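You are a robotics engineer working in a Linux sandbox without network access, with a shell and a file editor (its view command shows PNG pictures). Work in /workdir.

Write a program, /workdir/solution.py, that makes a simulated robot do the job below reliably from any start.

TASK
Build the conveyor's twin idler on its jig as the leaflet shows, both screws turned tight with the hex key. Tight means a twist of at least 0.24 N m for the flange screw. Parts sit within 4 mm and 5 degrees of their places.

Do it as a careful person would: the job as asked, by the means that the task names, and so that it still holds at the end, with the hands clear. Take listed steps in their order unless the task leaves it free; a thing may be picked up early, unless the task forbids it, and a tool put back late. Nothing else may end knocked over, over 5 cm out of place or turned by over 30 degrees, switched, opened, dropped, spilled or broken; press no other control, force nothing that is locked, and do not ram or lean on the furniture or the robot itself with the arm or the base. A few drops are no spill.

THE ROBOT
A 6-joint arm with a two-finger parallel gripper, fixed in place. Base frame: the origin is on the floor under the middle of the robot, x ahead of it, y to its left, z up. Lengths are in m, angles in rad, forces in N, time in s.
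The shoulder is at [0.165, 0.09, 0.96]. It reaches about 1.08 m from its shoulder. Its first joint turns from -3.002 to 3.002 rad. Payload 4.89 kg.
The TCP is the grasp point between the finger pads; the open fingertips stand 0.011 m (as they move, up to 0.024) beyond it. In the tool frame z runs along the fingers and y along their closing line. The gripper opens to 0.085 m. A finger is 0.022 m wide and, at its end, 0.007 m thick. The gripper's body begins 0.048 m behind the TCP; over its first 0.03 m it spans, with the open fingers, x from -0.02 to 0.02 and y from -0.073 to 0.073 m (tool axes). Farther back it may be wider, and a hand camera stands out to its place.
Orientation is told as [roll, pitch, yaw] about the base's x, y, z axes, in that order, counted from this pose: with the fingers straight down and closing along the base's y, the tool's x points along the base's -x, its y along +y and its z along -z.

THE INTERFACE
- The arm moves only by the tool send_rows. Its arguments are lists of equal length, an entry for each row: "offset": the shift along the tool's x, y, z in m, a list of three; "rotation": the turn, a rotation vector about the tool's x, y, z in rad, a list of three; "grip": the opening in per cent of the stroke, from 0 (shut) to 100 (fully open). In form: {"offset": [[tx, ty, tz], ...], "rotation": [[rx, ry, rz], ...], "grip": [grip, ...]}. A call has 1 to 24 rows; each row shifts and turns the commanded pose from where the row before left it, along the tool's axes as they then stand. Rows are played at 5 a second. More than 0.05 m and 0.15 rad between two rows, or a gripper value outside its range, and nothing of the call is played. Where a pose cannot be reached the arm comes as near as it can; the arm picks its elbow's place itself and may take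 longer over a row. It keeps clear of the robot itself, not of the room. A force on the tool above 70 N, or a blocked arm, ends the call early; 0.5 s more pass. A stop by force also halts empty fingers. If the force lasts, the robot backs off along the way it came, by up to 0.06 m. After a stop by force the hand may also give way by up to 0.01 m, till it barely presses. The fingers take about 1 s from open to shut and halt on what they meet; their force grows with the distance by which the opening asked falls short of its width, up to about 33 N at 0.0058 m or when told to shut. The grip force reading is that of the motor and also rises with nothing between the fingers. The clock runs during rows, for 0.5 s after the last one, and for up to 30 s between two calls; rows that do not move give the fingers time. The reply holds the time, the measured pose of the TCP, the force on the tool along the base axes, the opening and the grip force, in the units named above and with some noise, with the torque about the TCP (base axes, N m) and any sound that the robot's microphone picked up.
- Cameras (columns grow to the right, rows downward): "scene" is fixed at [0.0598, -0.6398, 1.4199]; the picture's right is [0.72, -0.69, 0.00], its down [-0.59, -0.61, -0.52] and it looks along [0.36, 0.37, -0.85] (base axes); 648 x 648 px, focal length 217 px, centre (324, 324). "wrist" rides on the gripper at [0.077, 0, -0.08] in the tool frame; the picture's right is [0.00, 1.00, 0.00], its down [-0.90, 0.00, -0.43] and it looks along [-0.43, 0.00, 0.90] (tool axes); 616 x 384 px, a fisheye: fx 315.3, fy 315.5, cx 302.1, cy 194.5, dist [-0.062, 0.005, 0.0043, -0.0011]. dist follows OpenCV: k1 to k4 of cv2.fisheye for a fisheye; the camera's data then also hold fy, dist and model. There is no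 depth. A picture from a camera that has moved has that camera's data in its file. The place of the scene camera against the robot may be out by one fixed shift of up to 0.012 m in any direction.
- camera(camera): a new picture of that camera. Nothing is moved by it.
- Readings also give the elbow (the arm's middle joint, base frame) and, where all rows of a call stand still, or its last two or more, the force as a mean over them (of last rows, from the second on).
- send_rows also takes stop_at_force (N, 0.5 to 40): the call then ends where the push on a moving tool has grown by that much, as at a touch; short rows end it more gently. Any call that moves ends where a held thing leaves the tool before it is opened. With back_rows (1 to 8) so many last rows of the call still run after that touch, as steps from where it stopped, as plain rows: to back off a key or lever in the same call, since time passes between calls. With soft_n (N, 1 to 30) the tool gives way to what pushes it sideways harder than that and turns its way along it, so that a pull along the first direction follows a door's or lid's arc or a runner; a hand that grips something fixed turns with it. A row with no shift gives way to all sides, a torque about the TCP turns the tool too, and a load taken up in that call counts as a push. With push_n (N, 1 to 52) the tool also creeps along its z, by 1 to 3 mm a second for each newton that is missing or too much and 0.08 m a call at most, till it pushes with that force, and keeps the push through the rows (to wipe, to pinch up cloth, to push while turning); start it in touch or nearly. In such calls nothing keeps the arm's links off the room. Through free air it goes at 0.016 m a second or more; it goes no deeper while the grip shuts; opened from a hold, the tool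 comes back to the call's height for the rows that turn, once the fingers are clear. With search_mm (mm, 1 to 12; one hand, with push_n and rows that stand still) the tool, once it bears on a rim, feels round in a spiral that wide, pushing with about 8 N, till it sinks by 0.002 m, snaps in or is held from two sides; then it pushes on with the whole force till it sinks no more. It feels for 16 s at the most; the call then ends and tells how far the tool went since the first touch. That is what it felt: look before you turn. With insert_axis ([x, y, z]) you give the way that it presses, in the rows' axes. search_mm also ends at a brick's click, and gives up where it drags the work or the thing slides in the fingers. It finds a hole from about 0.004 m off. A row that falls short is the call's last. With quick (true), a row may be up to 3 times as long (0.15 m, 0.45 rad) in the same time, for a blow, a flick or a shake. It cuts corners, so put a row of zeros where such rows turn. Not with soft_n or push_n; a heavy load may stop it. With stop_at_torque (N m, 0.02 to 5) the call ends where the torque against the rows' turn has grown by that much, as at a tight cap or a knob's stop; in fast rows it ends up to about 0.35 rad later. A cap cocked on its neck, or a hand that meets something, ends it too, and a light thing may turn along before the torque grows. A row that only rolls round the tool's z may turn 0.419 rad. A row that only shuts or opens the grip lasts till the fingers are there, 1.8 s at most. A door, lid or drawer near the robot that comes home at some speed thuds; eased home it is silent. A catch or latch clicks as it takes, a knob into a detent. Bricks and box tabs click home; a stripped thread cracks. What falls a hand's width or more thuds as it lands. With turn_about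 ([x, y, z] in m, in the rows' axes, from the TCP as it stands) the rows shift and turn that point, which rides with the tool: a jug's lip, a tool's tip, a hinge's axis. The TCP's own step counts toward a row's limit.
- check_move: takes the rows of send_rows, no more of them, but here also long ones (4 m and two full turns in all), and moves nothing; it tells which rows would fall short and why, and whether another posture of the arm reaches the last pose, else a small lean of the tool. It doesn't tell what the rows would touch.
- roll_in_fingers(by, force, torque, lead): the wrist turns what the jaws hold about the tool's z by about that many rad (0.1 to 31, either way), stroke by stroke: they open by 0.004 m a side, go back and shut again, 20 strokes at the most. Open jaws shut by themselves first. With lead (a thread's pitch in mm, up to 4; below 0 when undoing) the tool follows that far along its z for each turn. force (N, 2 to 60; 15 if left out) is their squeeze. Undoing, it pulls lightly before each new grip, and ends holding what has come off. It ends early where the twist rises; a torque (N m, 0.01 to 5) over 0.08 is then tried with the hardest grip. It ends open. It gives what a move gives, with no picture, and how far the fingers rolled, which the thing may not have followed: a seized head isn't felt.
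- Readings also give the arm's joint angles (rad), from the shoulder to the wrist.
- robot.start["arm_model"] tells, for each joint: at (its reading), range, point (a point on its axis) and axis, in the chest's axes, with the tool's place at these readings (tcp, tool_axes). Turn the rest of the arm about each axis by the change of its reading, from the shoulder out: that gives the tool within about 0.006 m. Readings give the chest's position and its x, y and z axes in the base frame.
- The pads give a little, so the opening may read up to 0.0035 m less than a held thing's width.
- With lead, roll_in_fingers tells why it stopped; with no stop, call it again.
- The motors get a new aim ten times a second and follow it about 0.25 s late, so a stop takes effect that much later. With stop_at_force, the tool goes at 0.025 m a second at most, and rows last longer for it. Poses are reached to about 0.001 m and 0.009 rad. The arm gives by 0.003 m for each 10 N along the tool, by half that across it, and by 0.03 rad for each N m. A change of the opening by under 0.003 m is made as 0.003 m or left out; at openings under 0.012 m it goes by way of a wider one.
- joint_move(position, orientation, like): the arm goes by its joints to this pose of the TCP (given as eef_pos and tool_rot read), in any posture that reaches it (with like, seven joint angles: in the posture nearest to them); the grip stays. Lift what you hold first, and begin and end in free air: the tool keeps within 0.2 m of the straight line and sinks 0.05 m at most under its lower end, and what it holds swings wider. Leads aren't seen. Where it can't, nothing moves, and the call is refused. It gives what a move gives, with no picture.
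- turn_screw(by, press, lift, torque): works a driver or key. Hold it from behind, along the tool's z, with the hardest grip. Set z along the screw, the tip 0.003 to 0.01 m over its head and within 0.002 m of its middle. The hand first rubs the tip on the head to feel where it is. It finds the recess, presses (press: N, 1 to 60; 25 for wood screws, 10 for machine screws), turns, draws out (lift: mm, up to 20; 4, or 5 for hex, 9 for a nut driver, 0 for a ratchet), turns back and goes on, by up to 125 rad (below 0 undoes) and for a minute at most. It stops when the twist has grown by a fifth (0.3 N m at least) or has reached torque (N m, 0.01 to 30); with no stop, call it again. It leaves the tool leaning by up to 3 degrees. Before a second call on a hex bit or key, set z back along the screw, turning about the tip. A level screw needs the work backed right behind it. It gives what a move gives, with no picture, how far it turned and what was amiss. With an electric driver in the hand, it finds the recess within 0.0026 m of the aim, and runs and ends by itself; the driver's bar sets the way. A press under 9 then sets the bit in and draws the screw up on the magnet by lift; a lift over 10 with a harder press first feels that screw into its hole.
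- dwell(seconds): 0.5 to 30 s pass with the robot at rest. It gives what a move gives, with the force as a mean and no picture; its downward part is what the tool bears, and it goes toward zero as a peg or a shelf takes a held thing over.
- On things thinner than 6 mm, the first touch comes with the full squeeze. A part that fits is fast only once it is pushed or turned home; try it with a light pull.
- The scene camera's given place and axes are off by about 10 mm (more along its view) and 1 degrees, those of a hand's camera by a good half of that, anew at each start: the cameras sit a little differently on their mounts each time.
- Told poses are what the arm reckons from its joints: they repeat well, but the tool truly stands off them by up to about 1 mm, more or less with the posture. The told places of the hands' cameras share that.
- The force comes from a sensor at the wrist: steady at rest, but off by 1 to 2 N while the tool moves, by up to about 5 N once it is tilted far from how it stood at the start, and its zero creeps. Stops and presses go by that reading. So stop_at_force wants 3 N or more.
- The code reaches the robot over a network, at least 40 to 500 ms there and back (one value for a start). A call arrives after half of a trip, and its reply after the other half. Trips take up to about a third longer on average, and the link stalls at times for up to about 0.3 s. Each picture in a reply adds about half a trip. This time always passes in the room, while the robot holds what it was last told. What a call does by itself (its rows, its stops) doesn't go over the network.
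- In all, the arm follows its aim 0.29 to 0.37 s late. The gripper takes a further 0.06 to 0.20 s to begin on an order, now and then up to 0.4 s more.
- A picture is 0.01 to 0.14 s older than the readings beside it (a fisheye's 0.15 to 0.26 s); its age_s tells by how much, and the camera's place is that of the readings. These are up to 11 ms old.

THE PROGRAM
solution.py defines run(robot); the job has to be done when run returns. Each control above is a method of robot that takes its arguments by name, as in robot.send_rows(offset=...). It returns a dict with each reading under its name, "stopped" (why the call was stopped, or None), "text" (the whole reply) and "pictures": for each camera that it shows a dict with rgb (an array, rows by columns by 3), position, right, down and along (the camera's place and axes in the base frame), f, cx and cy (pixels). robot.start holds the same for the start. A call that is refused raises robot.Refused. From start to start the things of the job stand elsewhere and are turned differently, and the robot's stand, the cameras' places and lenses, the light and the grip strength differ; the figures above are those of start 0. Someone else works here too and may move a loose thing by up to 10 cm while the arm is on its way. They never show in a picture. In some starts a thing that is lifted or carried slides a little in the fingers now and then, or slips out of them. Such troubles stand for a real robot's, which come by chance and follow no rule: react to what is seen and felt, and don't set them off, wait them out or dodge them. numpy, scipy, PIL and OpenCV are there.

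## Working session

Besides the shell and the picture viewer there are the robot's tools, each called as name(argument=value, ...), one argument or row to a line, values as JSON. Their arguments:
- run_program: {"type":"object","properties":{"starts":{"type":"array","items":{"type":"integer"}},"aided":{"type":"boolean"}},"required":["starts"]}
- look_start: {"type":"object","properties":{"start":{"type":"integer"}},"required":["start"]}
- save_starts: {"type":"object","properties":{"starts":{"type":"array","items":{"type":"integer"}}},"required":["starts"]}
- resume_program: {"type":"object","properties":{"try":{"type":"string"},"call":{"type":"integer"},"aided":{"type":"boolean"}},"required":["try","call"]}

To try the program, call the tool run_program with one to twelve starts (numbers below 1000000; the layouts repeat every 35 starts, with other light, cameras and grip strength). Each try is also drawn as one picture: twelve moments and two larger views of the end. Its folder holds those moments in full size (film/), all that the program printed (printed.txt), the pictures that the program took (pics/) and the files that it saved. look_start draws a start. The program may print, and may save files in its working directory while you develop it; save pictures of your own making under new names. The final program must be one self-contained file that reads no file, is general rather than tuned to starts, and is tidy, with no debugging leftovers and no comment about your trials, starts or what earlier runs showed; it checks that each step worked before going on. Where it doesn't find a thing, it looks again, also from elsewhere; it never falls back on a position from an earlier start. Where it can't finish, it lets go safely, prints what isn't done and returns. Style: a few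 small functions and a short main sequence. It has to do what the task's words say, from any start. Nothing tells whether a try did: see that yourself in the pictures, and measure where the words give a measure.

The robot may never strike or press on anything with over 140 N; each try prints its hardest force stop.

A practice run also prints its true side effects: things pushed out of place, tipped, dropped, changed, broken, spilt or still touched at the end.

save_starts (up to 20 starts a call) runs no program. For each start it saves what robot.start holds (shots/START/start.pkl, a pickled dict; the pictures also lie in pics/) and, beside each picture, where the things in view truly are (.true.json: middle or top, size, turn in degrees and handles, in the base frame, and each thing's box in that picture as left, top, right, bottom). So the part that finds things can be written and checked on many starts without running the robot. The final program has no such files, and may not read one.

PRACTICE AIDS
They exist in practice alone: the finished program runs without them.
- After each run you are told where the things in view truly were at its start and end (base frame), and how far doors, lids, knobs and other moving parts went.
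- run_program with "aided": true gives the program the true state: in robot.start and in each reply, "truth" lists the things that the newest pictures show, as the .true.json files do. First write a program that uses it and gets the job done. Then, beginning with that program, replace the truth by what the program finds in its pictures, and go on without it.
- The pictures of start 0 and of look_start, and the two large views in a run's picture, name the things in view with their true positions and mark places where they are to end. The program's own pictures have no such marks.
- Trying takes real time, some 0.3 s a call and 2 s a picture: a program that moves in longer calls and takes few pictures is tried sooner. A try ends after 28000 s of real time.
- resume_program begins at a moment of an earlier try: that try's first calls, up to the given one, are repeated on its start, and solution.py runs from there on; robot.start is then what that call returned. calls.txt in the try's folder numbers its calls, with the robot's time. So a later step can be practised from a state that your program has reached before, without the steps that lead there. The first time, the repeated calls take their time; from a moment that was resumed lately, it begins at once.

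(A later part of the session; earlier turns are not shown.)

```bash
cd /workdir && cat > /tmp/surv2.py <<'E'
import json,pickle,numpy as np
from collections import Counter
for s in range(35):
    d=pickle.load(open(f'shots/{s}/start.pkl','rb'))
    t=json.load(open(f'shots/{s}/pics/000_scene.true.json'))['things']
    t2=json.load(open(f'shots/{s}/pics/000_wrist.true.json'))['things']
    c=Counter(x['name'] for x in t)
    g=[x for x in t+t2 if x['name']=='guard pin']
    print(s,d['eef_pos'],(g[0]['centre'],g[0]['yaw']) if g else None,sorted(c.items()), [ (x['name'][:8],x['tilt']) for x in t if x['tilt']>0])
E
python3 /tmp/surv2.py
```

```text
0 [0.4919, -0.2974, 1.1108] ([0.49, -0.553, 0.774], -180.0) [('bearing block', 2), ('belt pulley', 6), ('flange screw', 2), ('guard pin', 1), ('long spacer', 2), ('short spacer', 2)] [('belt pul', 20), ('bearing ', 4)]
1 [0.4088, -0.227, 1.0351] ([0.667, 0.026, 0.774], -135.0) [('bearing block', 2), ('belt pulley', 6), ('flange screw', 2), ('guard pin', 1), ('long spacer', 2), ('short spacer', 2), ('t-handle hex key', 1)] [('belt pul', 13), ('belt pul', 13)]
2 [0.4075, -0.1554, 1.0679] ([0.54, -0.453, 0.774], -180.0) [('bearing block', 2), ('belt pulley', 6), ('flange screw', 2), ('guard pin', 1), ('long spacer', 2), ('short spacer', 2)] [('bearing ', 4), ('bearing ', 5)]
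3 [0.113, -0.5811, 1.0302] ([0.59, -0.453, 0.774], -180.0) [('bearing block', 2), ('belt pulley', 6), ('flange screw', 2), ('guard pin', 1), ('long spacer', 2), ('short spacer', 2), ('t-handle hex key', 1)] [('bearing ', 2), ('bearing ', 3)]
4 [0.4927, -0.3205, 1.105] ([0.54, -0.453, 0.774], -180.0) [('bearing block', 2), ('belt pulley', 6), ('flange screw', 2), ('guard pin', 1), ('long spacer', 2), ('short spacer', 2), ('t-handle hex key', 1)] [('bearing ', 5), ('belt pul', 14)]
5 [0.6355, 0.0834, 1.1069] ([0.667, -0.045, 0.774], -135.0) [('bearing block', 2), ('belt pulley', 6), ('flange screw', 2), ('guard pin', 1), ('long spacer', 2), ('short spacer', 2)] [('bearing ', 12), ('short sp', 26), ('belt pul', 20), ('long spa', 18), ('bearing ', 3)]
6 [0.4112, -0.4453, 1.0363] ([0.54, -0.503, 0.774], -180.0) [('bearing block', 2), ('belt pulley', 6), ('flange screw', 2), ('guard pin', 1), ('long spacer', 2), ('short spacer', 2), ('t-handle hex key', 1)] [('bearing ', 4), ('belt pul', 19), ('short sp', 24)]
7 [0.3426, -0.4119, 1.0367] ([0.54, -0.503, 0.774], -180.0) [('bearing block', 2), ('belt pulley', 6), ('flange screw', 2), ('guard pin', 1), ('long spacer', 2), ('short spacer', 2), ('t-handle hex key', 1)] [('long spa', 26), ('bearing ', 7)]
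8 [0.6231, 0.021, 1.0115] ([0.702, 0.062, 0.774], -135.0) [('bearing block', 2), ('belt pulley', 6), ('flange screw', 2), ('guard pin', 1), ('long spacer', 2), ('short spacer', 2), ('t-handle hex key', 1)] [('bearing ', 11), ('belt pul', 18)]
9 [0.5439, -0.1922, 1.0451] ([0.737, -0.045, 0.774], -135.0) [('bearing block', 2), ('belt pulley', 6), ('flange screw', 2), ('guard pin', 1), ('long spacer', 2), ('short spacer', 2), ('t-handle hex key', 1)] [('belt pul', 11), ('long spa', 18), ('bearing ', 5)]
10 [0.4476, -0.3547, 1.028] ([0.49, -0.453, 0.774], -180.0) [('bearing block', 2), ('belt pulley', 6), ('flange screw', 2), ('guard pin', 1), ('long spacer', 2), ('short spacer', 2), ('t-handle hex key', 1)] [('bearing ', 5), ('short sp', 16), ('belt pul', 20), ('bearing ', 4)]
11 [0.5553, -0.0783, 1.0956] ([0.702, 0.062, 0.774], -135.0) [('bearing block', 2), ('belt pulley', 6), ('flange screw', 2), ('guard pin', 1), ('long spacer', 2), ('short spacer', 2), ('t-handle hex key', 1)] [('bearing ', 6), ('belt pul', 10), ('bearing ', 4)]
12 [-0.1268, -0.7655, 1.0547] ([0.54, -0.553, 0.774], -180.0) [('bearing block', 2), ('belt pulley', 6), ('flange screw', 2), ('guard pin', 1), ('long spacer', 2), ('short spacer', 2), ('teal plug', 1)] [('short sp', 22), ('long spa', 23), ('long spa', 23), ('bearing ', 4), ('teal plu', 90)]
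13 [0.4652, -0.3992, 1.0187] ([0.64, -0.453, 0.774], -180.0) [('bearing block', 2), ('belt pulley', 6), ('flange screw', 2), ('guard pin', 1), ('long spacer', 2), ('short spacer', 2), ('t-handle hex key', 1)] [('bearing ', 7), ('belt pul', 10), ('bearing ', 4)]
14 [0.3016, -0.4724, 1.1122] ([0.59, -0.503, 0.774], -180.0) [('bearing block', 2), ('belt pulley', 6), ('flange screw', 2), ('guard pin', 1), ('long spacer', 2), ('short spacer', 2), ('t-handle hex key', 1)] [('bearing ', 4)]
15 [0.4117, -0.4427, 1.0694] ([0.59, -0.453, 0.774], -180.0) [('bearing block', 2), ('belt pulley', 6), ('flange screw', 2), ('guard pin', 1), ('long spacer', 2), ('short spacer', 2), ('t-handle hex key', 1)] [('belt pul', 19), ('short sp', 23), ('short sp', 21)]
16 [0.3256, -0.3262, 1.033] ([0.667, 0.026, 0.774], -135.0) [('bearing block', 2), ('belt pulley', 6), ('black plug', 1), ('flange screw', 1), ('guard pin', 1), ('long spacer', 2), ('short spacer', 2), ('t-handle hex key', 1)] [('belt pul', 9), ('belt pul', 13), ('bearing ', 10), ('black pl', 90)]
17 [0.3901, -0.4973, 1.0858] ([0.59, -0.503, 0.774], -180.0) [('bearing block', 2), ('belt pulley', 6), ('flange screw', 2), ('guard pin', 1), ('long spacer', 2), ('short spacer', 2), ('t-handle hex key', 1)] [('bearing ', 3), ('belt pul', 14), ('short sp', 21), ('belt pul', 17)]
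18 [-0.0006, -0.4917, 1.1082] ([0.44, -0.403, 0.774], -180.0) [('bearing block', 2), ('belt pulley', 6), ('flange screw', 2), ('guard pin', 1), ('long spacer', 2), ('short spacer', 2), ('t-handle hex key', 1)] [('belt pul', 18)]
19 [0.184, -0.4912, 1.099] ([0.49, -0.403, 0.774], -180.0) [('bearing block', 2), ('belt pulley', 6), ('flange screw', 2), ('guard pin', 1), ('long spacer', 2), ('short spacer', 2), ('t-handle hex key', 1)] [('belt pul', 13), ('bearing ', 4)]
20 [0.3694, -0.4291, 1.0911] ([0.59, -0.403, 0.774], -180.0) [('bearing block', 2), ('belt pulley', 6), ('flange screw', 2), ('guard pin', 1), ('long spacer', 2), ('short spacer', 2), ('t-handle hex key', 1)] [('bearing ', 4), ('short sp', 18), ('bearing ', 4)]
21 [0.3635, -0.3068, 1.0661] ([0.49, -0.553, 0.774], -180.0) [('bearing block', 2), ('belt pulley', 6), ('flange screw', 2), ('guard pin', 1), ('long spacer', 2), ('short spacer', 2), ('t-handle hex key', 1)] [('belt pul', 20), ('bearing ', 9)]
22 [0.2406, -0.4616, 1.0506] ([0.59, -0.503, 0.774], -180.0) [('bearing block', 2), ('belt pulley', 6), ('flange screw', 2), ('guard pin', 1), ('long spacer', 2), ('short spacer', 2), ('t-handle hex key', 1)] [('bearing ', 8), ('short sp', 25), ('belt pul', 17), ('long spa', 22)]
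23 [0.0949, -0.5039, 1.0781] ([0.44, -0.503, 0.774], -180.0) [('bearing block', 2), ('belt pulley', 6), ('flange screw', 2), ('guard pin', 1), ('long spacer', 2), ('short spacer', 2), ('t-handle hex key', 1)] [('bearing ', 7), ('bearing ', 9)]
24 [0.5605, 0.0208, 1.0932] ([0.737, -0.115, 0.774], -135.0) [('bearing block', 2), ('belt pulley', 6), ('flange screw', 2), ('guard pin', 1), ('long spacer', 2), ('short spacer', 2)] [('bearing ', 3), ('belt pul', 8), ('bearing ', 9)]
25 [0.4467, -0.266, 1.0645] ([0.54, -0.553, 0.774], -180.0) [('bearing block', 2), ('belt pulley', 6), ('flange screw', 2), ('guard pin', 1), ('long spacer', 2), ('short spacer', 2)] [('bearing ', 5), ('bearing ', 10)]
26 [0.4307, -0.434, 1.0145] ([0.54, -0.503, 0.774], -180.0) [('bearing block', 2), ('belt pulley', 6), ('flange screw', 2), ('guard pin', 1), ('long spacer', 2), ('short spacer', 2), ('t-handle hex key', 1)] [('bearing ', 22), ('belt pul', 14), ('bearing ', 3)]
27 [0.1966, -0.5076, 1.0203] ([0.49, -0.503, 0.774], -180.0) [('bearing block', 2), ('belt pulley', 6), ('flange screw', 2), ('guard pin', 1), ('long spacer', 2), ('short spacer', 2), ('t-handle hex key', 1)] [('bearing ', 3), ('belt pul', 14), ('belt pul', 12), ('bearing ', 12)]
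28 [0.6087, 0.0285, 1.1067] ([0.603, 0.04, 0.774], -90.0) [('bearing block', 2), ('belt pulley', 6), ('flange screw', 2), ('guard pin', 1), ('long spacer', 2), ('short spacer', 2), ('t-handle hex key', 1)] []
29 [0.3467, -0.3983, 1.1121] ([0.49, -0.453, 0.774], -180.0) [('bearing block', 2), ('belt pulley', 6), ('flange screw', 2), ('guard pin', 1), ('long spacer', 2), ('short spacer', 2), ('t-handle hex key', 1)] [('belt pul', 19), ('belt pul', 7), ('bearing ', 5)]
30 [0.4696, -0.1628, 1.045] ([0.525, -0.045, 0.774], -135.0) [('bearing block', 2), ('belt pulley', 6), ('flange screw', 2), ('guard pin', 1), ('long spacer', 2), ('short spacer', 2), ('t-handle hex key', 1)] [('short sp', 28), ('belt pul', 12)]
31 [0.1616, -0.4102, 1.054] ([0.54, -0.453, 0.774], -180.0) [('bearing block', 2), ('belt pulley', 6), ('flange screw', 2), ('guard pin', 1), ('long spacer', 2), ('short spacer', 2), ('t-handle hex key', 1)] [('belt pul', 7)]
32 [0.3809, -0.4304, 1.1059] ([0.54, -0.453, 0.774], -180.0) [('bearing block', 2), ('belt pulley', 6), ('flange screw', 2), ('guard pin', 1), ('long spacer', 2), ('short spacer', 2), ('t-handle hex key', 1)] [('long spa', 23)]
33 [0.5072, -0.2769, 1.1019] ([0.44, -0.403, 0.774], -180.0) [('bearing block', 2), ('belt pulley', 6), ('flange screw', 2), ('guard pin', 1), ('long spacer', 2), ('short spacer', 2)] [('bearing ', 5), ('belt pul', 18), ('long spa', 29)]
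34 [0.3141, -0.3555, 1.1103] ([0.49, -0.453, 0.774], -180.0) [('bearing block', 2), ('belt pulley', 6), ('flange screw', 2), ('guard pin', 1), ('long spacer', 2), ('short spacer', 2), ('t-handle hex key', 1)] [('bearing ', 4), ('short sp', 24), ('belt pul', 15)]
```

```bash
mkdir -p /workdir/dev && cd /workdir && cat > dev/base.py <<'E'
import numpy as np, pickle
from scipy.spatial.transform import Rotation as Rot
R0=np.diag([-1.,1.,-1.])
def rot_of(rpy): return Rot.from_euler('xyz',rpy).as_matrix()@R0
def rpy_of(R): return Rot.from_matrix(R@R0).as_euler('xyz')
def down(yaw,tilt=0.,roll=0.):
    return Rot.from_euler('z',yaw).as_matrix()@Rot.from_euler('y',tilt).as_matrix()@Rot.from_euler('x',roll).as_matrix()@R0
class Arm:
    def __init__(s,robot):
        s.r=robot; s.last=robot.start; s.grip=100.
        s.sync(); s.log=[]
    def sync(s):
        s.p=np.array(s.last['eef_pos'],float); s.R=rot_of(s.last['tool_rot'])
    def go(s,p=None,R=None,grip=None,step=0.045,astep=0.14,hold=0,**kw):
        p=s.p if p is None else np.array(p,float); R=s.R if R is None else R
        if grip is not None: s.grip=grip
        rv=Rot.from_matrix(s.R.T@R).as_rotvec()
        n=int(max(1,np.ceil(np.linalg.norm(p-s.p)/step),np.ceil(np.linalg.norm(rv)/astep)))
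        off=[];rot=[];Rc=s.R
        for i in range(n):
            off.append((Rc.T@(p-s.p)/n).tolist()); rot.append((rv/n).tolist()); Rc=Rc@Rot.from_rotvec(rv/n).as_matrix()
        off+=[[0,0,0]]*hold; rot+=[[0,0,0]]*hold
        for k in range(0,len(off),24):
            s.last=s.r.send_rows(offset=off[k:k+24],rotation=rot[k:k+24],grip=[s.grip]*len(off[k:k+24]),**kw)
            if s.last['stopped']: break
        s.p=p; s.R=R
        print('go',np.round(p,4),np.round(rpy_of(R),3),'->',s.last['eef_pos'],s.last['tool_rot'],s.last['wrist_force'],s.last['width'],s.last['stopped'],list(s.last.get('pictures',{})))
        if s.last['stopped']: s.sync()
        return s.last
    def pic(s,name='wrist'):
        r=s.r.camera(camera=name); s.log.append(r); return r
    def look(s,cam,yaw,tilt):
        "camera at cam; tilt = tool pitch"
        R=down(yaw,tilt); s.go(np.array(cam)-R@np.array([0.077,0,-0.08]),R,hold=2); return s.pic()
E
cat dev/base.py > solution.py; cat >> solution.py <<'E'
def run(robot):
    a=Arm(robot)
    pin=np.array([0.44,-0.403,0])
    Y=-np.pi/2
    a.go([0.3,-0.5,1.1],down(Y))
    print(a.last['text'])
    r=a.look(pin+[-0.1,-0.1,1.2],Y,0.25)
    print(r['text'])
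    a.look(pin+[-0.1,-0.2,1.08],Y,-0.5)
    for dx in (0.0,-0.1,-0.2):
        for z,y in ((1.06,-0.3),(0.97,-0.25)):
            a.look(pin+[dx,y,z],Y,-0.55)
    for dx in (0.1,-0.1,-0.3):
        a.look(pin+[dx,-0.08,1.02],Y,0.44)
    a.look(pin+[-0.1,-0.03,0.95],Y,0.0)
    a.look(pin+[-0.3,0.06,0.95],Y,0.0)
    pickle.dump(a.log,open('log.pkl','wb'))
E
```

```text
(no output)
```

run_program(
  starts=[18],
  aided=true,
)

```text
start 18: the program ran to its end; ended at 30 s after 27 calls; force stops 0; side effects: none; picture: runs/004_start18/film.png
truly, at the start (base frame, m): bearing block middle [0.329, -0.414, 0.727], turned -89.0 degrees; belt pulley middle [0.582, -0.393, 0.726], turned -121.0 degrees; belt pulley middle [0.65, -0.7, 0.726], turned -106.0 degrees; short spacer middle [0.344, -0.615, 0.724], turned -57.0 degrees; short spacer middle [0.382, -0.497, 0.73], turned 87.0 degrees; belt pulley middle [0.238, -0.66, 0.726], turned -121.0 degrees; belt pulley middle [0.497, -0.512, 0.732], turned -133.0 degrees; long spacer middle [0.532, -0.674, 0.73], turned 95.0 degrees; long spacer middle [0.417, -0.698, 0.73], turned 23.0 degrees; belt pulley middle [0.642, -0.495, 0.726], turned -34.0 degrees; belt pulley middle [0.245, -0.517, 0.731], turned 94.0 degrees; bearing block middle [-0.028, -0.629, 0.727], turned 15.0 degrees; guard pin middle [0.44, -0.403, 0.774], turned -180.0 degrees; flange screw middle [0.185, -0.418, 0.754], turned -180.0 degrees; flange screw middle [0.145, -0.418, 0.754], turned -180.0 degrees; t-handle hex key middle [0.095, -0.418, 0.776], turned -90.0 degrees
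truly, at the end (base frame, m): bearing block middle [0.329, -0.414, 0.727], turned -89.0 degrees; belt pulley middle [0.582, -0.393, 0.726], turned -121.0 degrees; belt pulley middle [0.65, -0.7, 0.726], turned -106.0 degrees; short spacer middle [0.344, -0.615, 0.724], turned -57.0 degrees; short spacer middle [0.382, -0.497, 0.73], turned 87.0 degrees; belt pulley middle [0.238, -0.66, 0.726], turned -121.0 degrees; belt pulley middle [0.497, -0.512, 0.732], turned -133.0 degrees; long spacer middle [0.532, -0.674, 0.73], turned 95.0 degrees; long spacer middle [0.417, -0.698, 0.73], turned 23.0 degrees; belt pulley middle [0.642, -0.495, 0.726], turned -34.0 degrees; belt pulley middle [0.245, -0.517, 0.731], turned 94.0 degrees; bearing block middle [-0.028, -0.629, 0.727], turned 15.0 degrees; guard pin middle [0.44, -0.403, 0.774], turned -180.0 degrees; flange screw middle [0.185, -0.418, 0.754], turned -180.0 degrees; flange screw middle [0.145, -0.418, 0.754], turned -180.0 degrees; t-handle hex key middle [0.095, -0.418, 0.776], turned -90.0 degrees
go [ 0.3 -0.5  1.1] [ 0.     0.    -1.571] -> [0.3002, -0.4998, 1.1003] [-0.002, 0.0, -1.569] [-0.1, 0.2, -0.2] 0.0851 None []
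clock: 3.1
eef_pos: [0.3002, -0.4998, 1.1003]
tool_rot: [-0.002, 0.0, -1.569]
wrist_force: [-0.1, 0.2, -0.2]
torque: [-0.04, -0.03, 0.0]
width: 0.0851
gripper_force: 0.1
joint angles: [-1.367, 0.113, 0.0, 1.56, 1.674, 1.573, 0.202]
elbow: [0.077, -0.046, 1.382]
joints allow a turn about the tool's z of: [2.793, -3.142]
chest position: [-0.0, -0.0001, 0.96]
chest axes: [[1.0, 0.0001, 0.0], [-0.0001, 1.0, 0.0], [0.0, 0.0, 1.0]]
go [ 0.34   -0.5578  1.1034] [ 0.     0.25  -1.571] -> [0.3395, -0.5575, 1.1034] [-0.002, 0.25, -1.569] [0.6, 0.0, 0.2] 0.0851 None []
taken
go [ 0.34   -0.7089  1.0467] [ 0.    -0.5   -1.571] -> [0.3395, -0.7087, 1.0467] [-0.004, -0.498, -1.567] [-0.5, 0.5, -0.3] 0.0851 None []
go [ 0.44   -0.8105  1.032 ] [ 0.    -0.55  -1.571] -> [0.4401, -0.8102, 1.0317] [0.002, -0.548, -1.573] [-0.6, 0.4, 0.0] 0.0851 None []
go [ 0.44   -0.7605  0.942 ] [ 0.    -0.55  -1.571] -> [0.4398, -0.7596, 0.9419] [0.002, -0.548, -1.573] [-0.4, -0.2, 0.3] 0.0851 None []
go [ 0.34   -0.8105  1.032 ] [ 0.    -0.55  -1.571] -> [0.3401, -0.8106, 1.0317] [0.002, -0.548, -1.573] [-0.7, 0.1, -0.2] 0.0851 None []
go [ 0.34   -0.7605  0.942 ] [ 0.    -0.55  -1.571] -> [0.3396, -0.7605, 0.9417] [0.002, -0.548, -1.573] [-0.6, -0.2, 0.0] 0.0851 None []
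go [ 0.24   -0.8105  1.032 ] [ 0.    -0.55  -1.571] -> [0.2401, -0.8106, 1.0315] [0.002, -0.548, -1.573] [-0.5, 0.3, -0.8] 0.0851 None []
go [ 0.24   -0.7605  0.942 ] [ 0.    -0.55  -1.571] -> [0.2403, -0.7607, 0.9416] [0.002, -0.548, -1.573] [-0.5, -0.3, 0.3] 0.0851 None []
go [ 0.54   -0.5186  0.9148] [ 0.     0.44  -1.571] -> [0.5394, -0.5179, 0.9144] [0.0, 0.44, -1.569] [0.0, -0.5, 0.6] 0.0851 None []
go [ 0.34   -0.5186  0.9148] [ 0.     0.44  -1.571] -> [0.3395, -0.5185, 0.9137] [0.001, 0.44, -1.569] [0.3, -0.5, 0.0] 0.0851 None []
go [ 0.14   -0.5186  0.9148] [ 0.     0.44  -1.571] -> [0.1393, -0.5189, 0.914] [0.001, 0.438, -1.569] [0.4, 0.0, 0.0] 0.0851 None []
go [ 0.34 -0.51  0.87] [ 0.     0.    -1.571] -> [0.3401, -0.5098, 0.8692] [0.002, 0.002, -1.569] [-0.2, -0.4, -0.5] 0.0851 None []
go [ 0.14 -0.42  0.87] [ 0.     0.    -1.571] -> [0.1395, -0.4203, 0.8688] [0.002, 0.002, -1.569] [-0.3, -0.6, -0.3] 0.0851 None []
```

```bash
cd /workdir/runs/004_start18 && ls . pics film; cat calls.txt; python3 -c "
from PIL import Image
import glob
f=sorted(glob.glob('pics/*wrist.png'))
print(f)
M=Image.new('RGB',(616*3,384*5))
for i,x in enumerate(f): M.paste(Image.open(x),(i%3*616,i//3*384))
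M.save('/tmp/m.png')"
```

```text
.:
calls.txt
film
film.png
log.pkl
pics
printed.txt
solution.py

film:
00_0s.png
01_7s.png
02_7s.png
03_13s.png
04_13s.png
05_18s.png
06_18s.png
07_23s.png
08_23s.png
09_30s.png
10_30s.png
11_30s.png

pics:
000_scene.json
000_scene.png
000_wrist.json
000_wrist.png
003_wrist.json
003_wrist.png
006_wrist.json
006_wrist.png
008_wrist.json
008_wrist.png
010_wrist.json
010_wrist.png
013_wrist.json
013_wrist.png
015_wrist.json
015_wrist.png
017_wrist.json
017_wrist.png
020_wrist.json
020_wrist.png
022_wrist.json
022_wrist.png
025_wrist.json
025_wrist.png
027_wrist.json
027_wrist.png
029_wrist.json
029_wrist.png
032_wrist.json
032_wrist.png
1 3.1 s send_rows
2 4.6 s send_rows
3 4.6 s camera
4 6.9 s send_rows
5 7.0 s camera
6 8.9 s send_rows
7 8.9 s camera
8 10.7 s send_rows
9 10.7 s camera
10 12.6 s send_rows
11 12.7 s camera
12 14.4 s send_rows
13 14.4 s camera
14 16.3 s send_rows
15 16.4 s camera
16 18.1 s send_rows
17 18.1 s camera
18 21.2 s send_rows
19 21.3 s camera
20 23.4 s send_rows
21 23.5 s camera
22 25.6 s send_rows
23 25.6 s camera
24 27.8 s send_rows
25 27.8 s camera
26 29.9 s send_rows
27 30.0 s camera
['pics/000_wrist.png', 'pics/003_wrist.png', 'pics/006_wrist.png', 'pics/008_wrist.png', 'pics/010_wrist.png', 'pics/013_wrist.png', 'pics/015_wrist.png', 'pics/017_wrist.png', 'pics/020_wrist.png', 'pics/022_wrist.png', 'pics/025_wrist.png', 'pics/027_wrist.png', 'pics/029_wrist.png', 'pics/032_wrist.png']
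```

View /tmp/m.png

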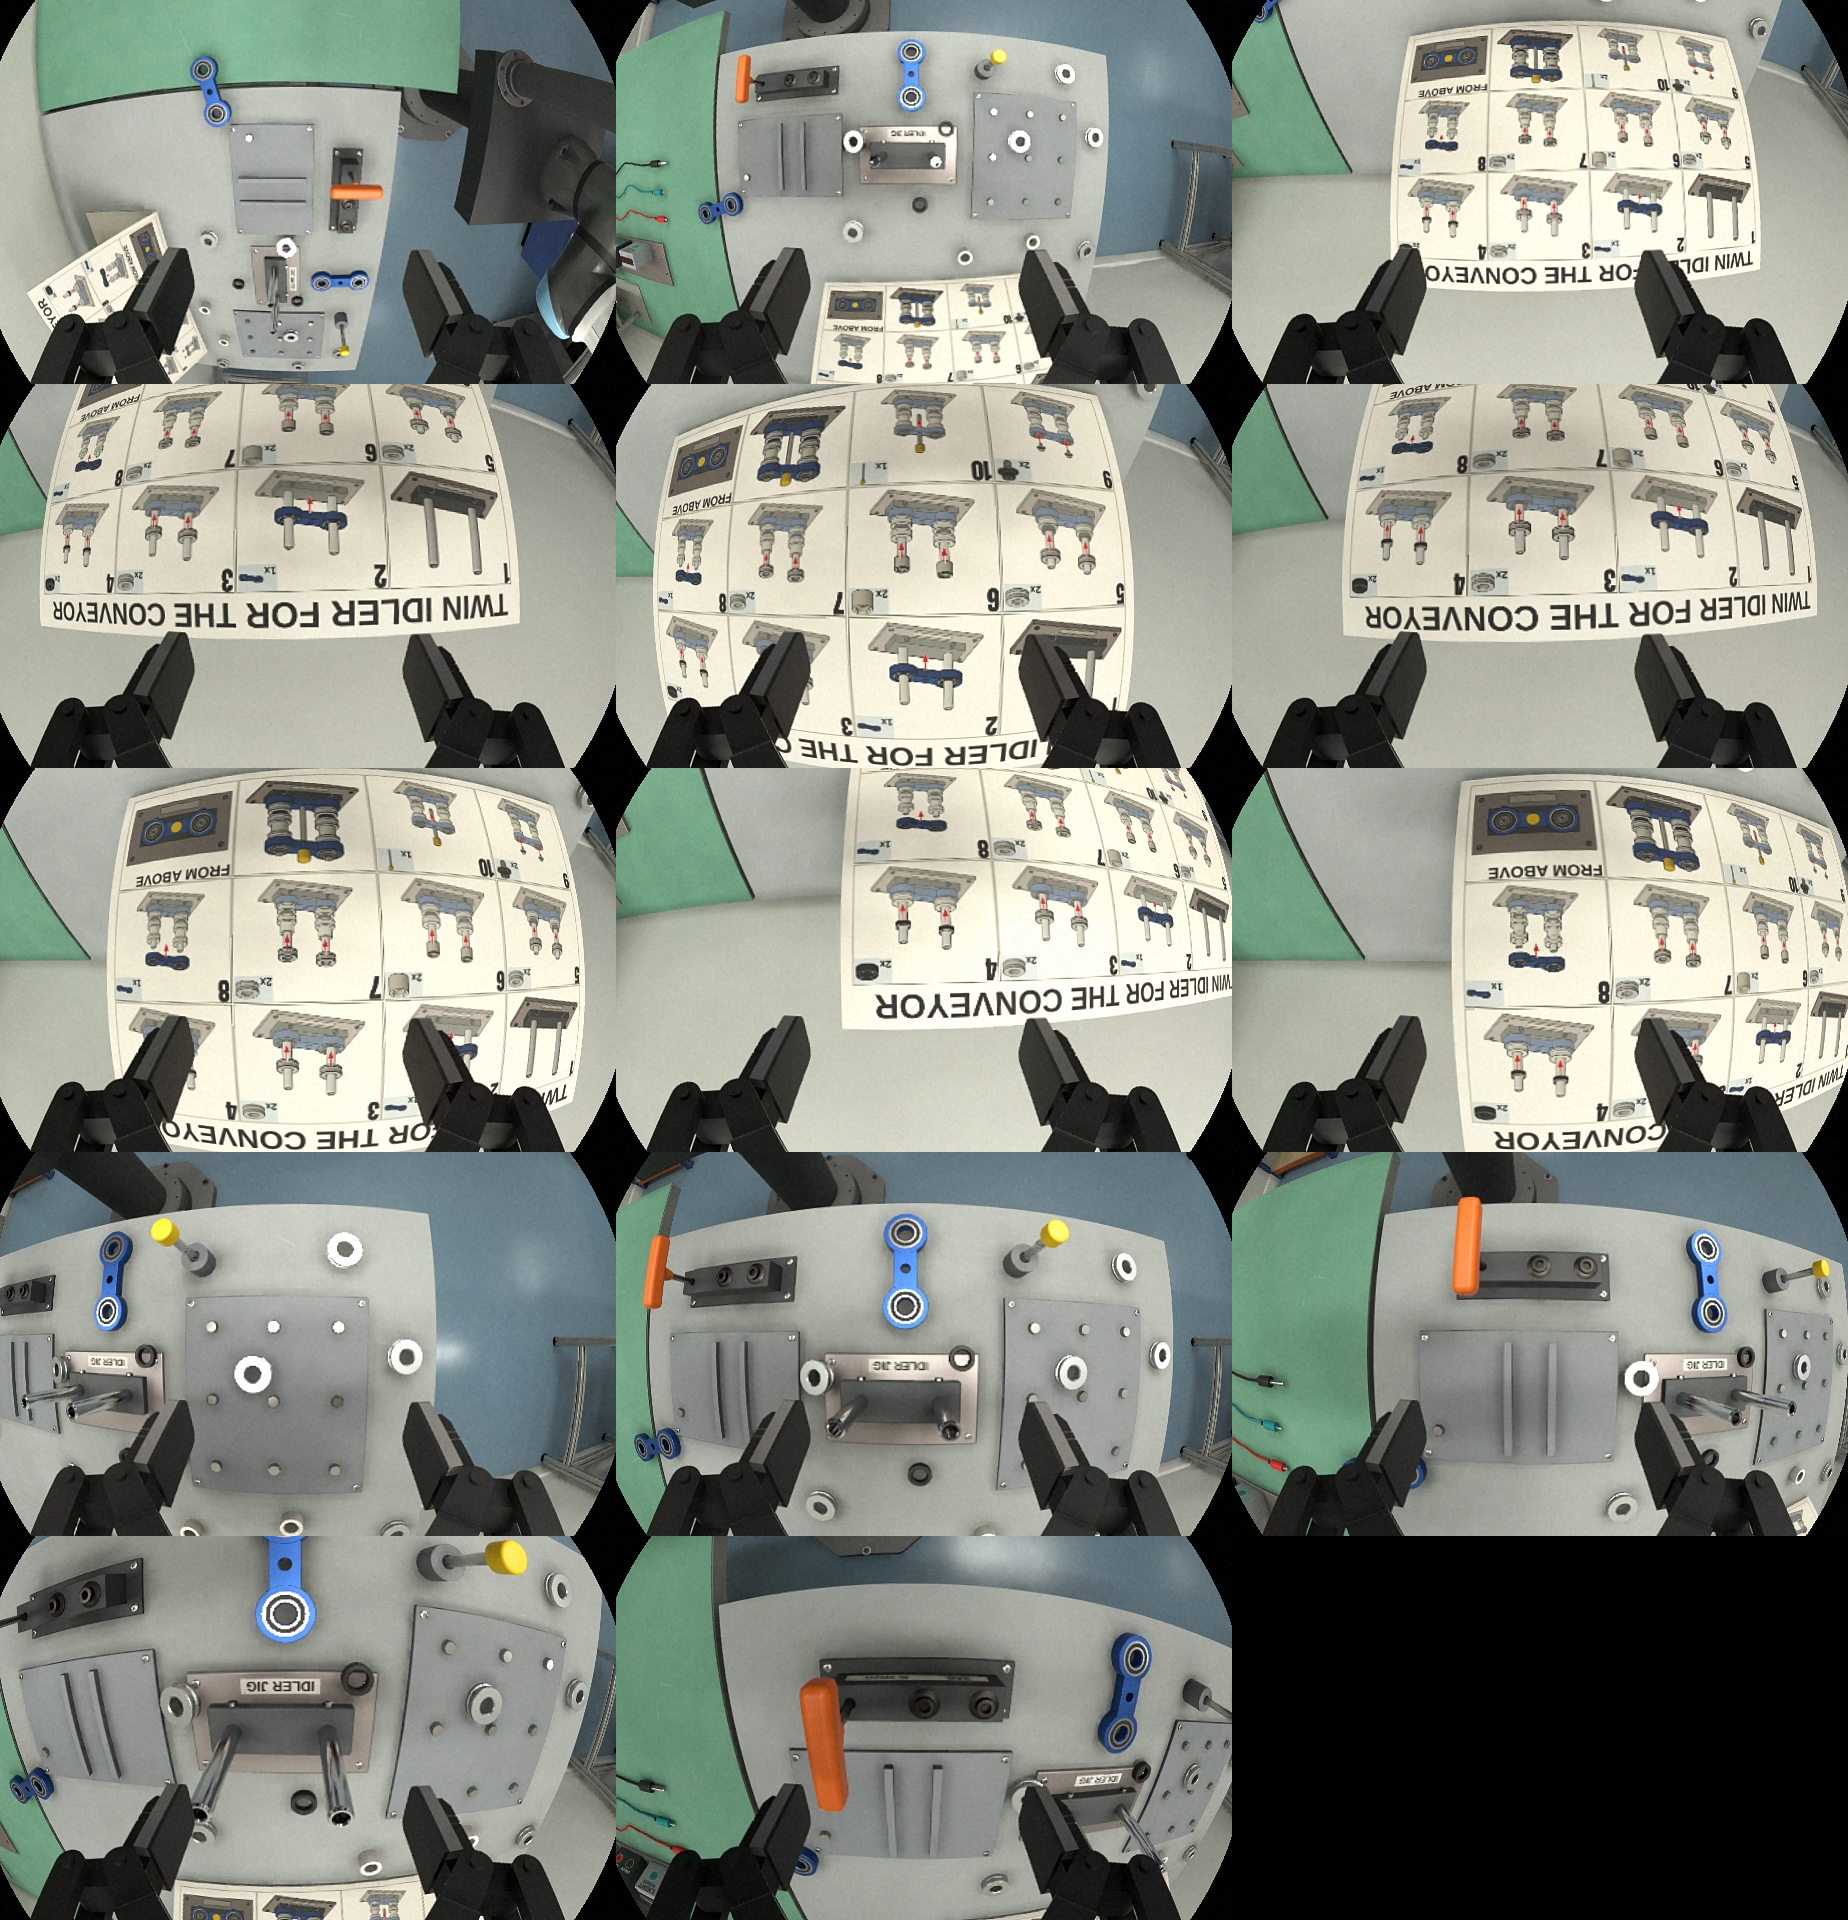

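```bash
cd /workdir && cat > /tmp/leaf.py <<'E'
import pickle,numpy as np,cv2
log=pickle.load(open('runs/004_start18/log.pkl','rb'))
outs=[]
for i in (3,5,7,4):
    p=log[i]['pictures']['wrist']
    K=np.array([[p['f'],0,p['cx']],[0,p['fy'],p['cy']],[0,0,1]]);D=np.array(p['dist'])
    Kn=np.array([[700,0,700],[0,700,480],[0,0,1.]])
    m1,m2=cv2.fisheye.initUndistortRectifyMap(K,D,np.eye(3),Kn,(1400,960),cv2.CV_32FC1)
    im=cv2.remap(p['rgb'],m1,m2,cv2.INTER_CUBIC)[::-1,::-1]
    cv2.imwrite(f'/tmp/leaf{i}.png',im[...,::-1])
print({k:v for k,v in log[0].items() if k not in('pictures','truth')})
print(log[-1]['truth'] if 'truth' in log[-1] else None)
E
python3 /tmp/leaf.py
```

```text
{'stopped': None, 'text': 'taken', 'taken': ''}
[{'name': 'bearing block', 'centre': [0.329, -0.414, 0.727], 'size': [0.115, 0.041, 0.014], 'yaw': -89.0, 'tilt': 0, 'foot_top_z': [0.72, 0.734]}, {'name': 'belt pulley', 'centre': [0.582, -0.393, 0.726], 'size': [0.035, 0.035, 0.013], 'yaw': -121.0, 'tilt': 0, 'foot_top_z': [0.72, 0.733]}, {'name': 'belt pulley', 'centre': [0.65, -0.7, 0.726], 'size': [0.035, 0.035, 0.013], 'yaw': -106.0, 'tilt': 0, 'foot_top_z': [0.72, 0.733]}, {'name': 'short spacer', 'centre': [0.344, -0.615, 0.724], 'size': [0.025, 0.023, 0.009], 'yaw': -57.0, 'tilt': 0, 'foot_top_z': [0.72, 0.729]}, {'name': 'short spacer', 'centre': [0.382, -0.497, 0.73], 'size': [0.025, 0.023, 0.009], 'yaw': 87.0, 'tilt': 0, 'foot_top_z': [0.726, 0.735]}, {'name': 'belt pulley', 'centre': [0.238, -0.66, 0.726], 'size': [0.035, 0.035, 0.013], 'yaw': -121.0, 'tilt': 0, 'foot_top_z': [0.72, 0.733]}, {'name': 'belt pulley', 'centre': [0.497, -0.512, 0.732], 'size': [0.035, 0.035, 0.013], 'yaw': -133.0, 'tilt': 0, 'foot_top_z': [0.726, 0.739]}, {'name': 'long spacer', 'centre': [0.532, -0.674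, 0.73], 'size': [0.025, 0.023, 0.02], 'yaw': 95.0, 'tilt': 0, 'foot_top_z': [0.72, 0.74]}, {'name': 'long spacer', 'centre': [0.417, -0.698, 0.73], 'size': [0.025, 0.023, 0.02], 'yaw': 23.0, 'tilt': 0, 'foot_top_z': [0.72, 0.74]}, {'name': 'belt pulley', 'centre': [0.642, -0.495, 0.726], 'size': [0.035, 0.035, 0.013], 'yaw': -34.0, 'tilt': 0, 'foot_top_z': [0.72, 0.733]}, {'name': 'belt pulley', 'centre': [0.245, -0.517, 0.731], 'size': [0.035, 0.035, 0.013], 'yaw': 94.0, 'tilt': 18, 'foot_top_z': [0.719, 0.743]}, {'name': 'bearing block', 'centre': [-0.028, -0.629, 0.727], 'size': [0.115, 0.041, 0.014], 'yaw': 15.0, 'tilt': 0, 'foot_top_z': [0.72, 0.734]}, {'name': 'guard pin', 'centre': [0.44, -0.403, 0.774], 'size': [0.018, 0.018, 0.108], 'yaw': -180.0, 'tilt': 0, 'foot_top_z': [0.72, 0.828]}, {'name': 'flange screw', 'centre': [0.185, -0.418, 0.754], 'size': [0.021, 0.021, 0.02], 'yaw': -180.0, 'tilt': 0, 'foot_top_z': [0.744, 0.764]}, {'name': 'flange screw', 'centre': [0.145, -0.418, 0.754], 'size': [0.021, 0.021, 0.02], 'yaw': -180.0, 'tilt': 0, 'foot_top_z': [0.744, 0.764]}, {'name': 't-handle hex key', 'centre': [0.095, -0.418, 0.776], 'size': [0.07, 0.016, 0.105], 'yaw': -90.0, 'tilt': 0, 'foot_top_z': [0.724, 0.829]}]
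```

View /tmp/leaf5.png

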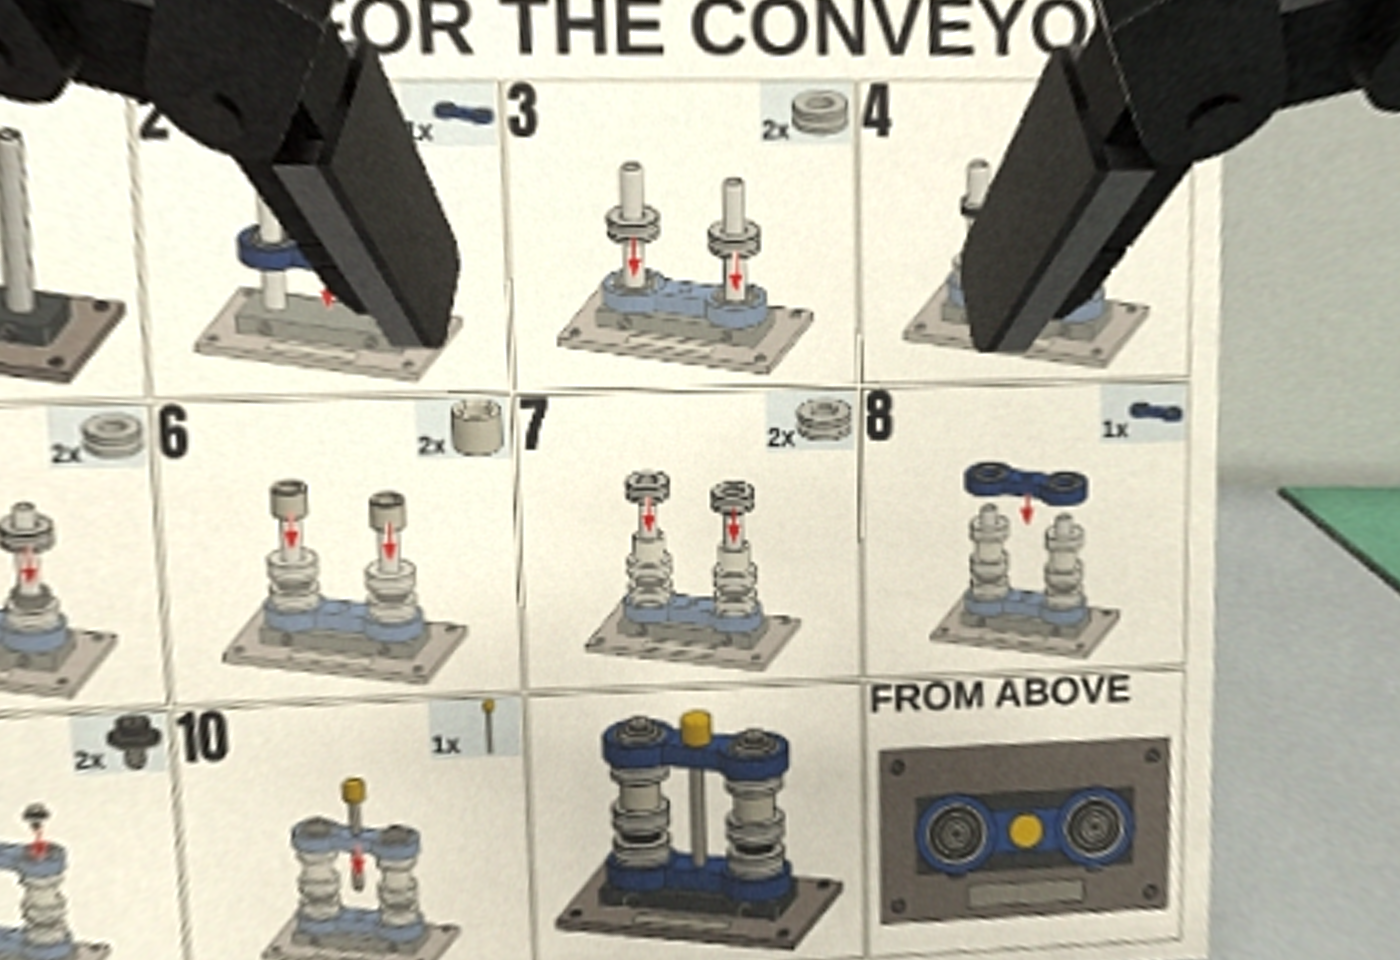

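View /tmp/leaf3.png

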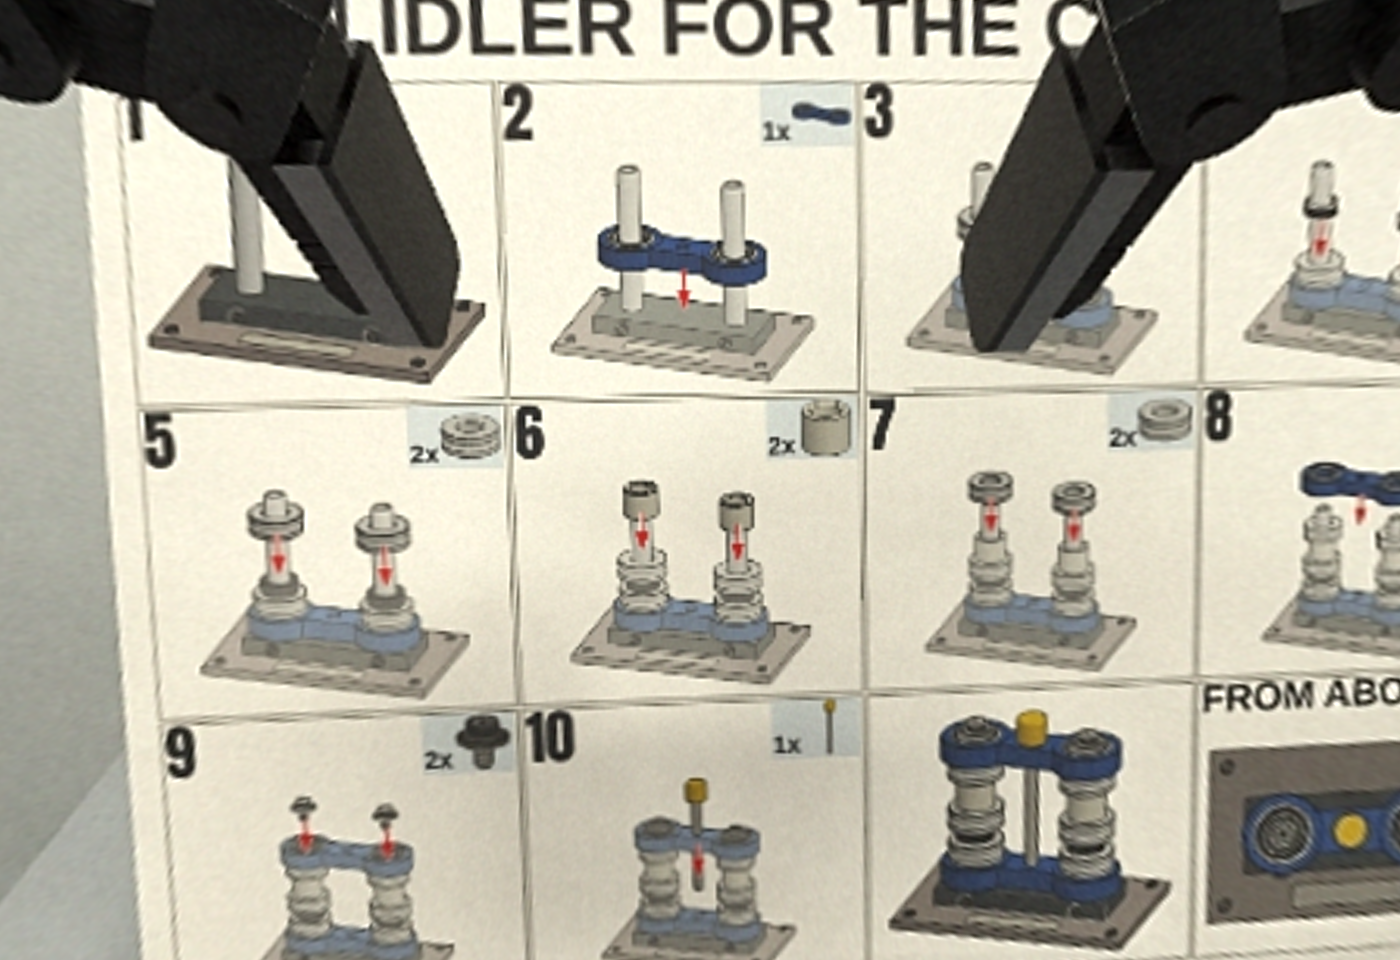

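```bash
cd /workdir && cat > dev/vis.py <<'E'
import numpy as np,cv2,pickle
def project(p,X):
    X=np.asarray(X,float)-p['position']
    x=X@p['right'];y=X@p['down'];z=X@p['along']
    if 'dist' in p:
        r=np.hypot(x,y)+1e-12; t=np.arctan2(r,z); k=p['dist']; t2=t*t
        d=t*(1+t2*(k[0]+t2*(k[1]+t2*(k[2]+t2*k[3]))))/r
        return np.stack([p['cx']+p['f']*x*d,p['cy']+p['fy']*y*d],-1)
    return np.stack([p['cx']+p['f']*x/z,p['cy']+p['f']*y/z],-1)
def ortho(p,x0,x1,y0,y1,z,res):
    xs=np.arange(x0,x1,res);ys=np.arange(y1,y0,-res)
    X=np.stack(list(np.meshgrid(xs,ys))+[np.full((len(ys),len(xs)),z)],-1)
    uv=project(p,X).astype(np.float32)
    return cv2.remap(p['rgb'],uv[...,0],uv[...,1],cv2.INTER_CUBIC)
def grid(im,x0,x1,y0,y1,res,step=0.05):
    im=im.copy()
    for x in np.arange(np.ceil(x0/step)*step,x1,step):
        u=int(round((x-x0)/res)); cv2.line(im,(u,0),(u,12),(255,0,0),1); cv2.putText(im,'%.2f'%x,(u-15,25),0,0.4,(255,0,0))
        for y in np.arange(np.ceil(y0/step)*step,y1,step):
            v=int(round((y1-y)/res)); cv2.drawMarker(im,(u,v),(255,0,0),0,7)
    for y in np.arange(np.ceil(y0/step)*step,y1,step):
        v=int(round((y1-y)/res)); cv2.putText(im,'%.2f'%y,(2,v),0,0.4,(255,0,0))
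    return im
def save(fn,im): cv2.imwrite(fn,np.ascontiguousarray(im[...,::-1]))
E
cat > /tmp/o.py <<'E'
import sys; sys.path.insert(0,'dev')
from vis import *
log=pickle.load(open('runs/004_start18/log.pkl','rb'))
b=(-0.08,0.72,-0.82,-0.33)
im=ortho(log[0]['pictures']['wrist'],*b,0.726,0.0005)
save('/tmp/o0.png',grid(im,*b,0.0005))
E
python3 /tmp/o.py
```

```text
(no output)
```

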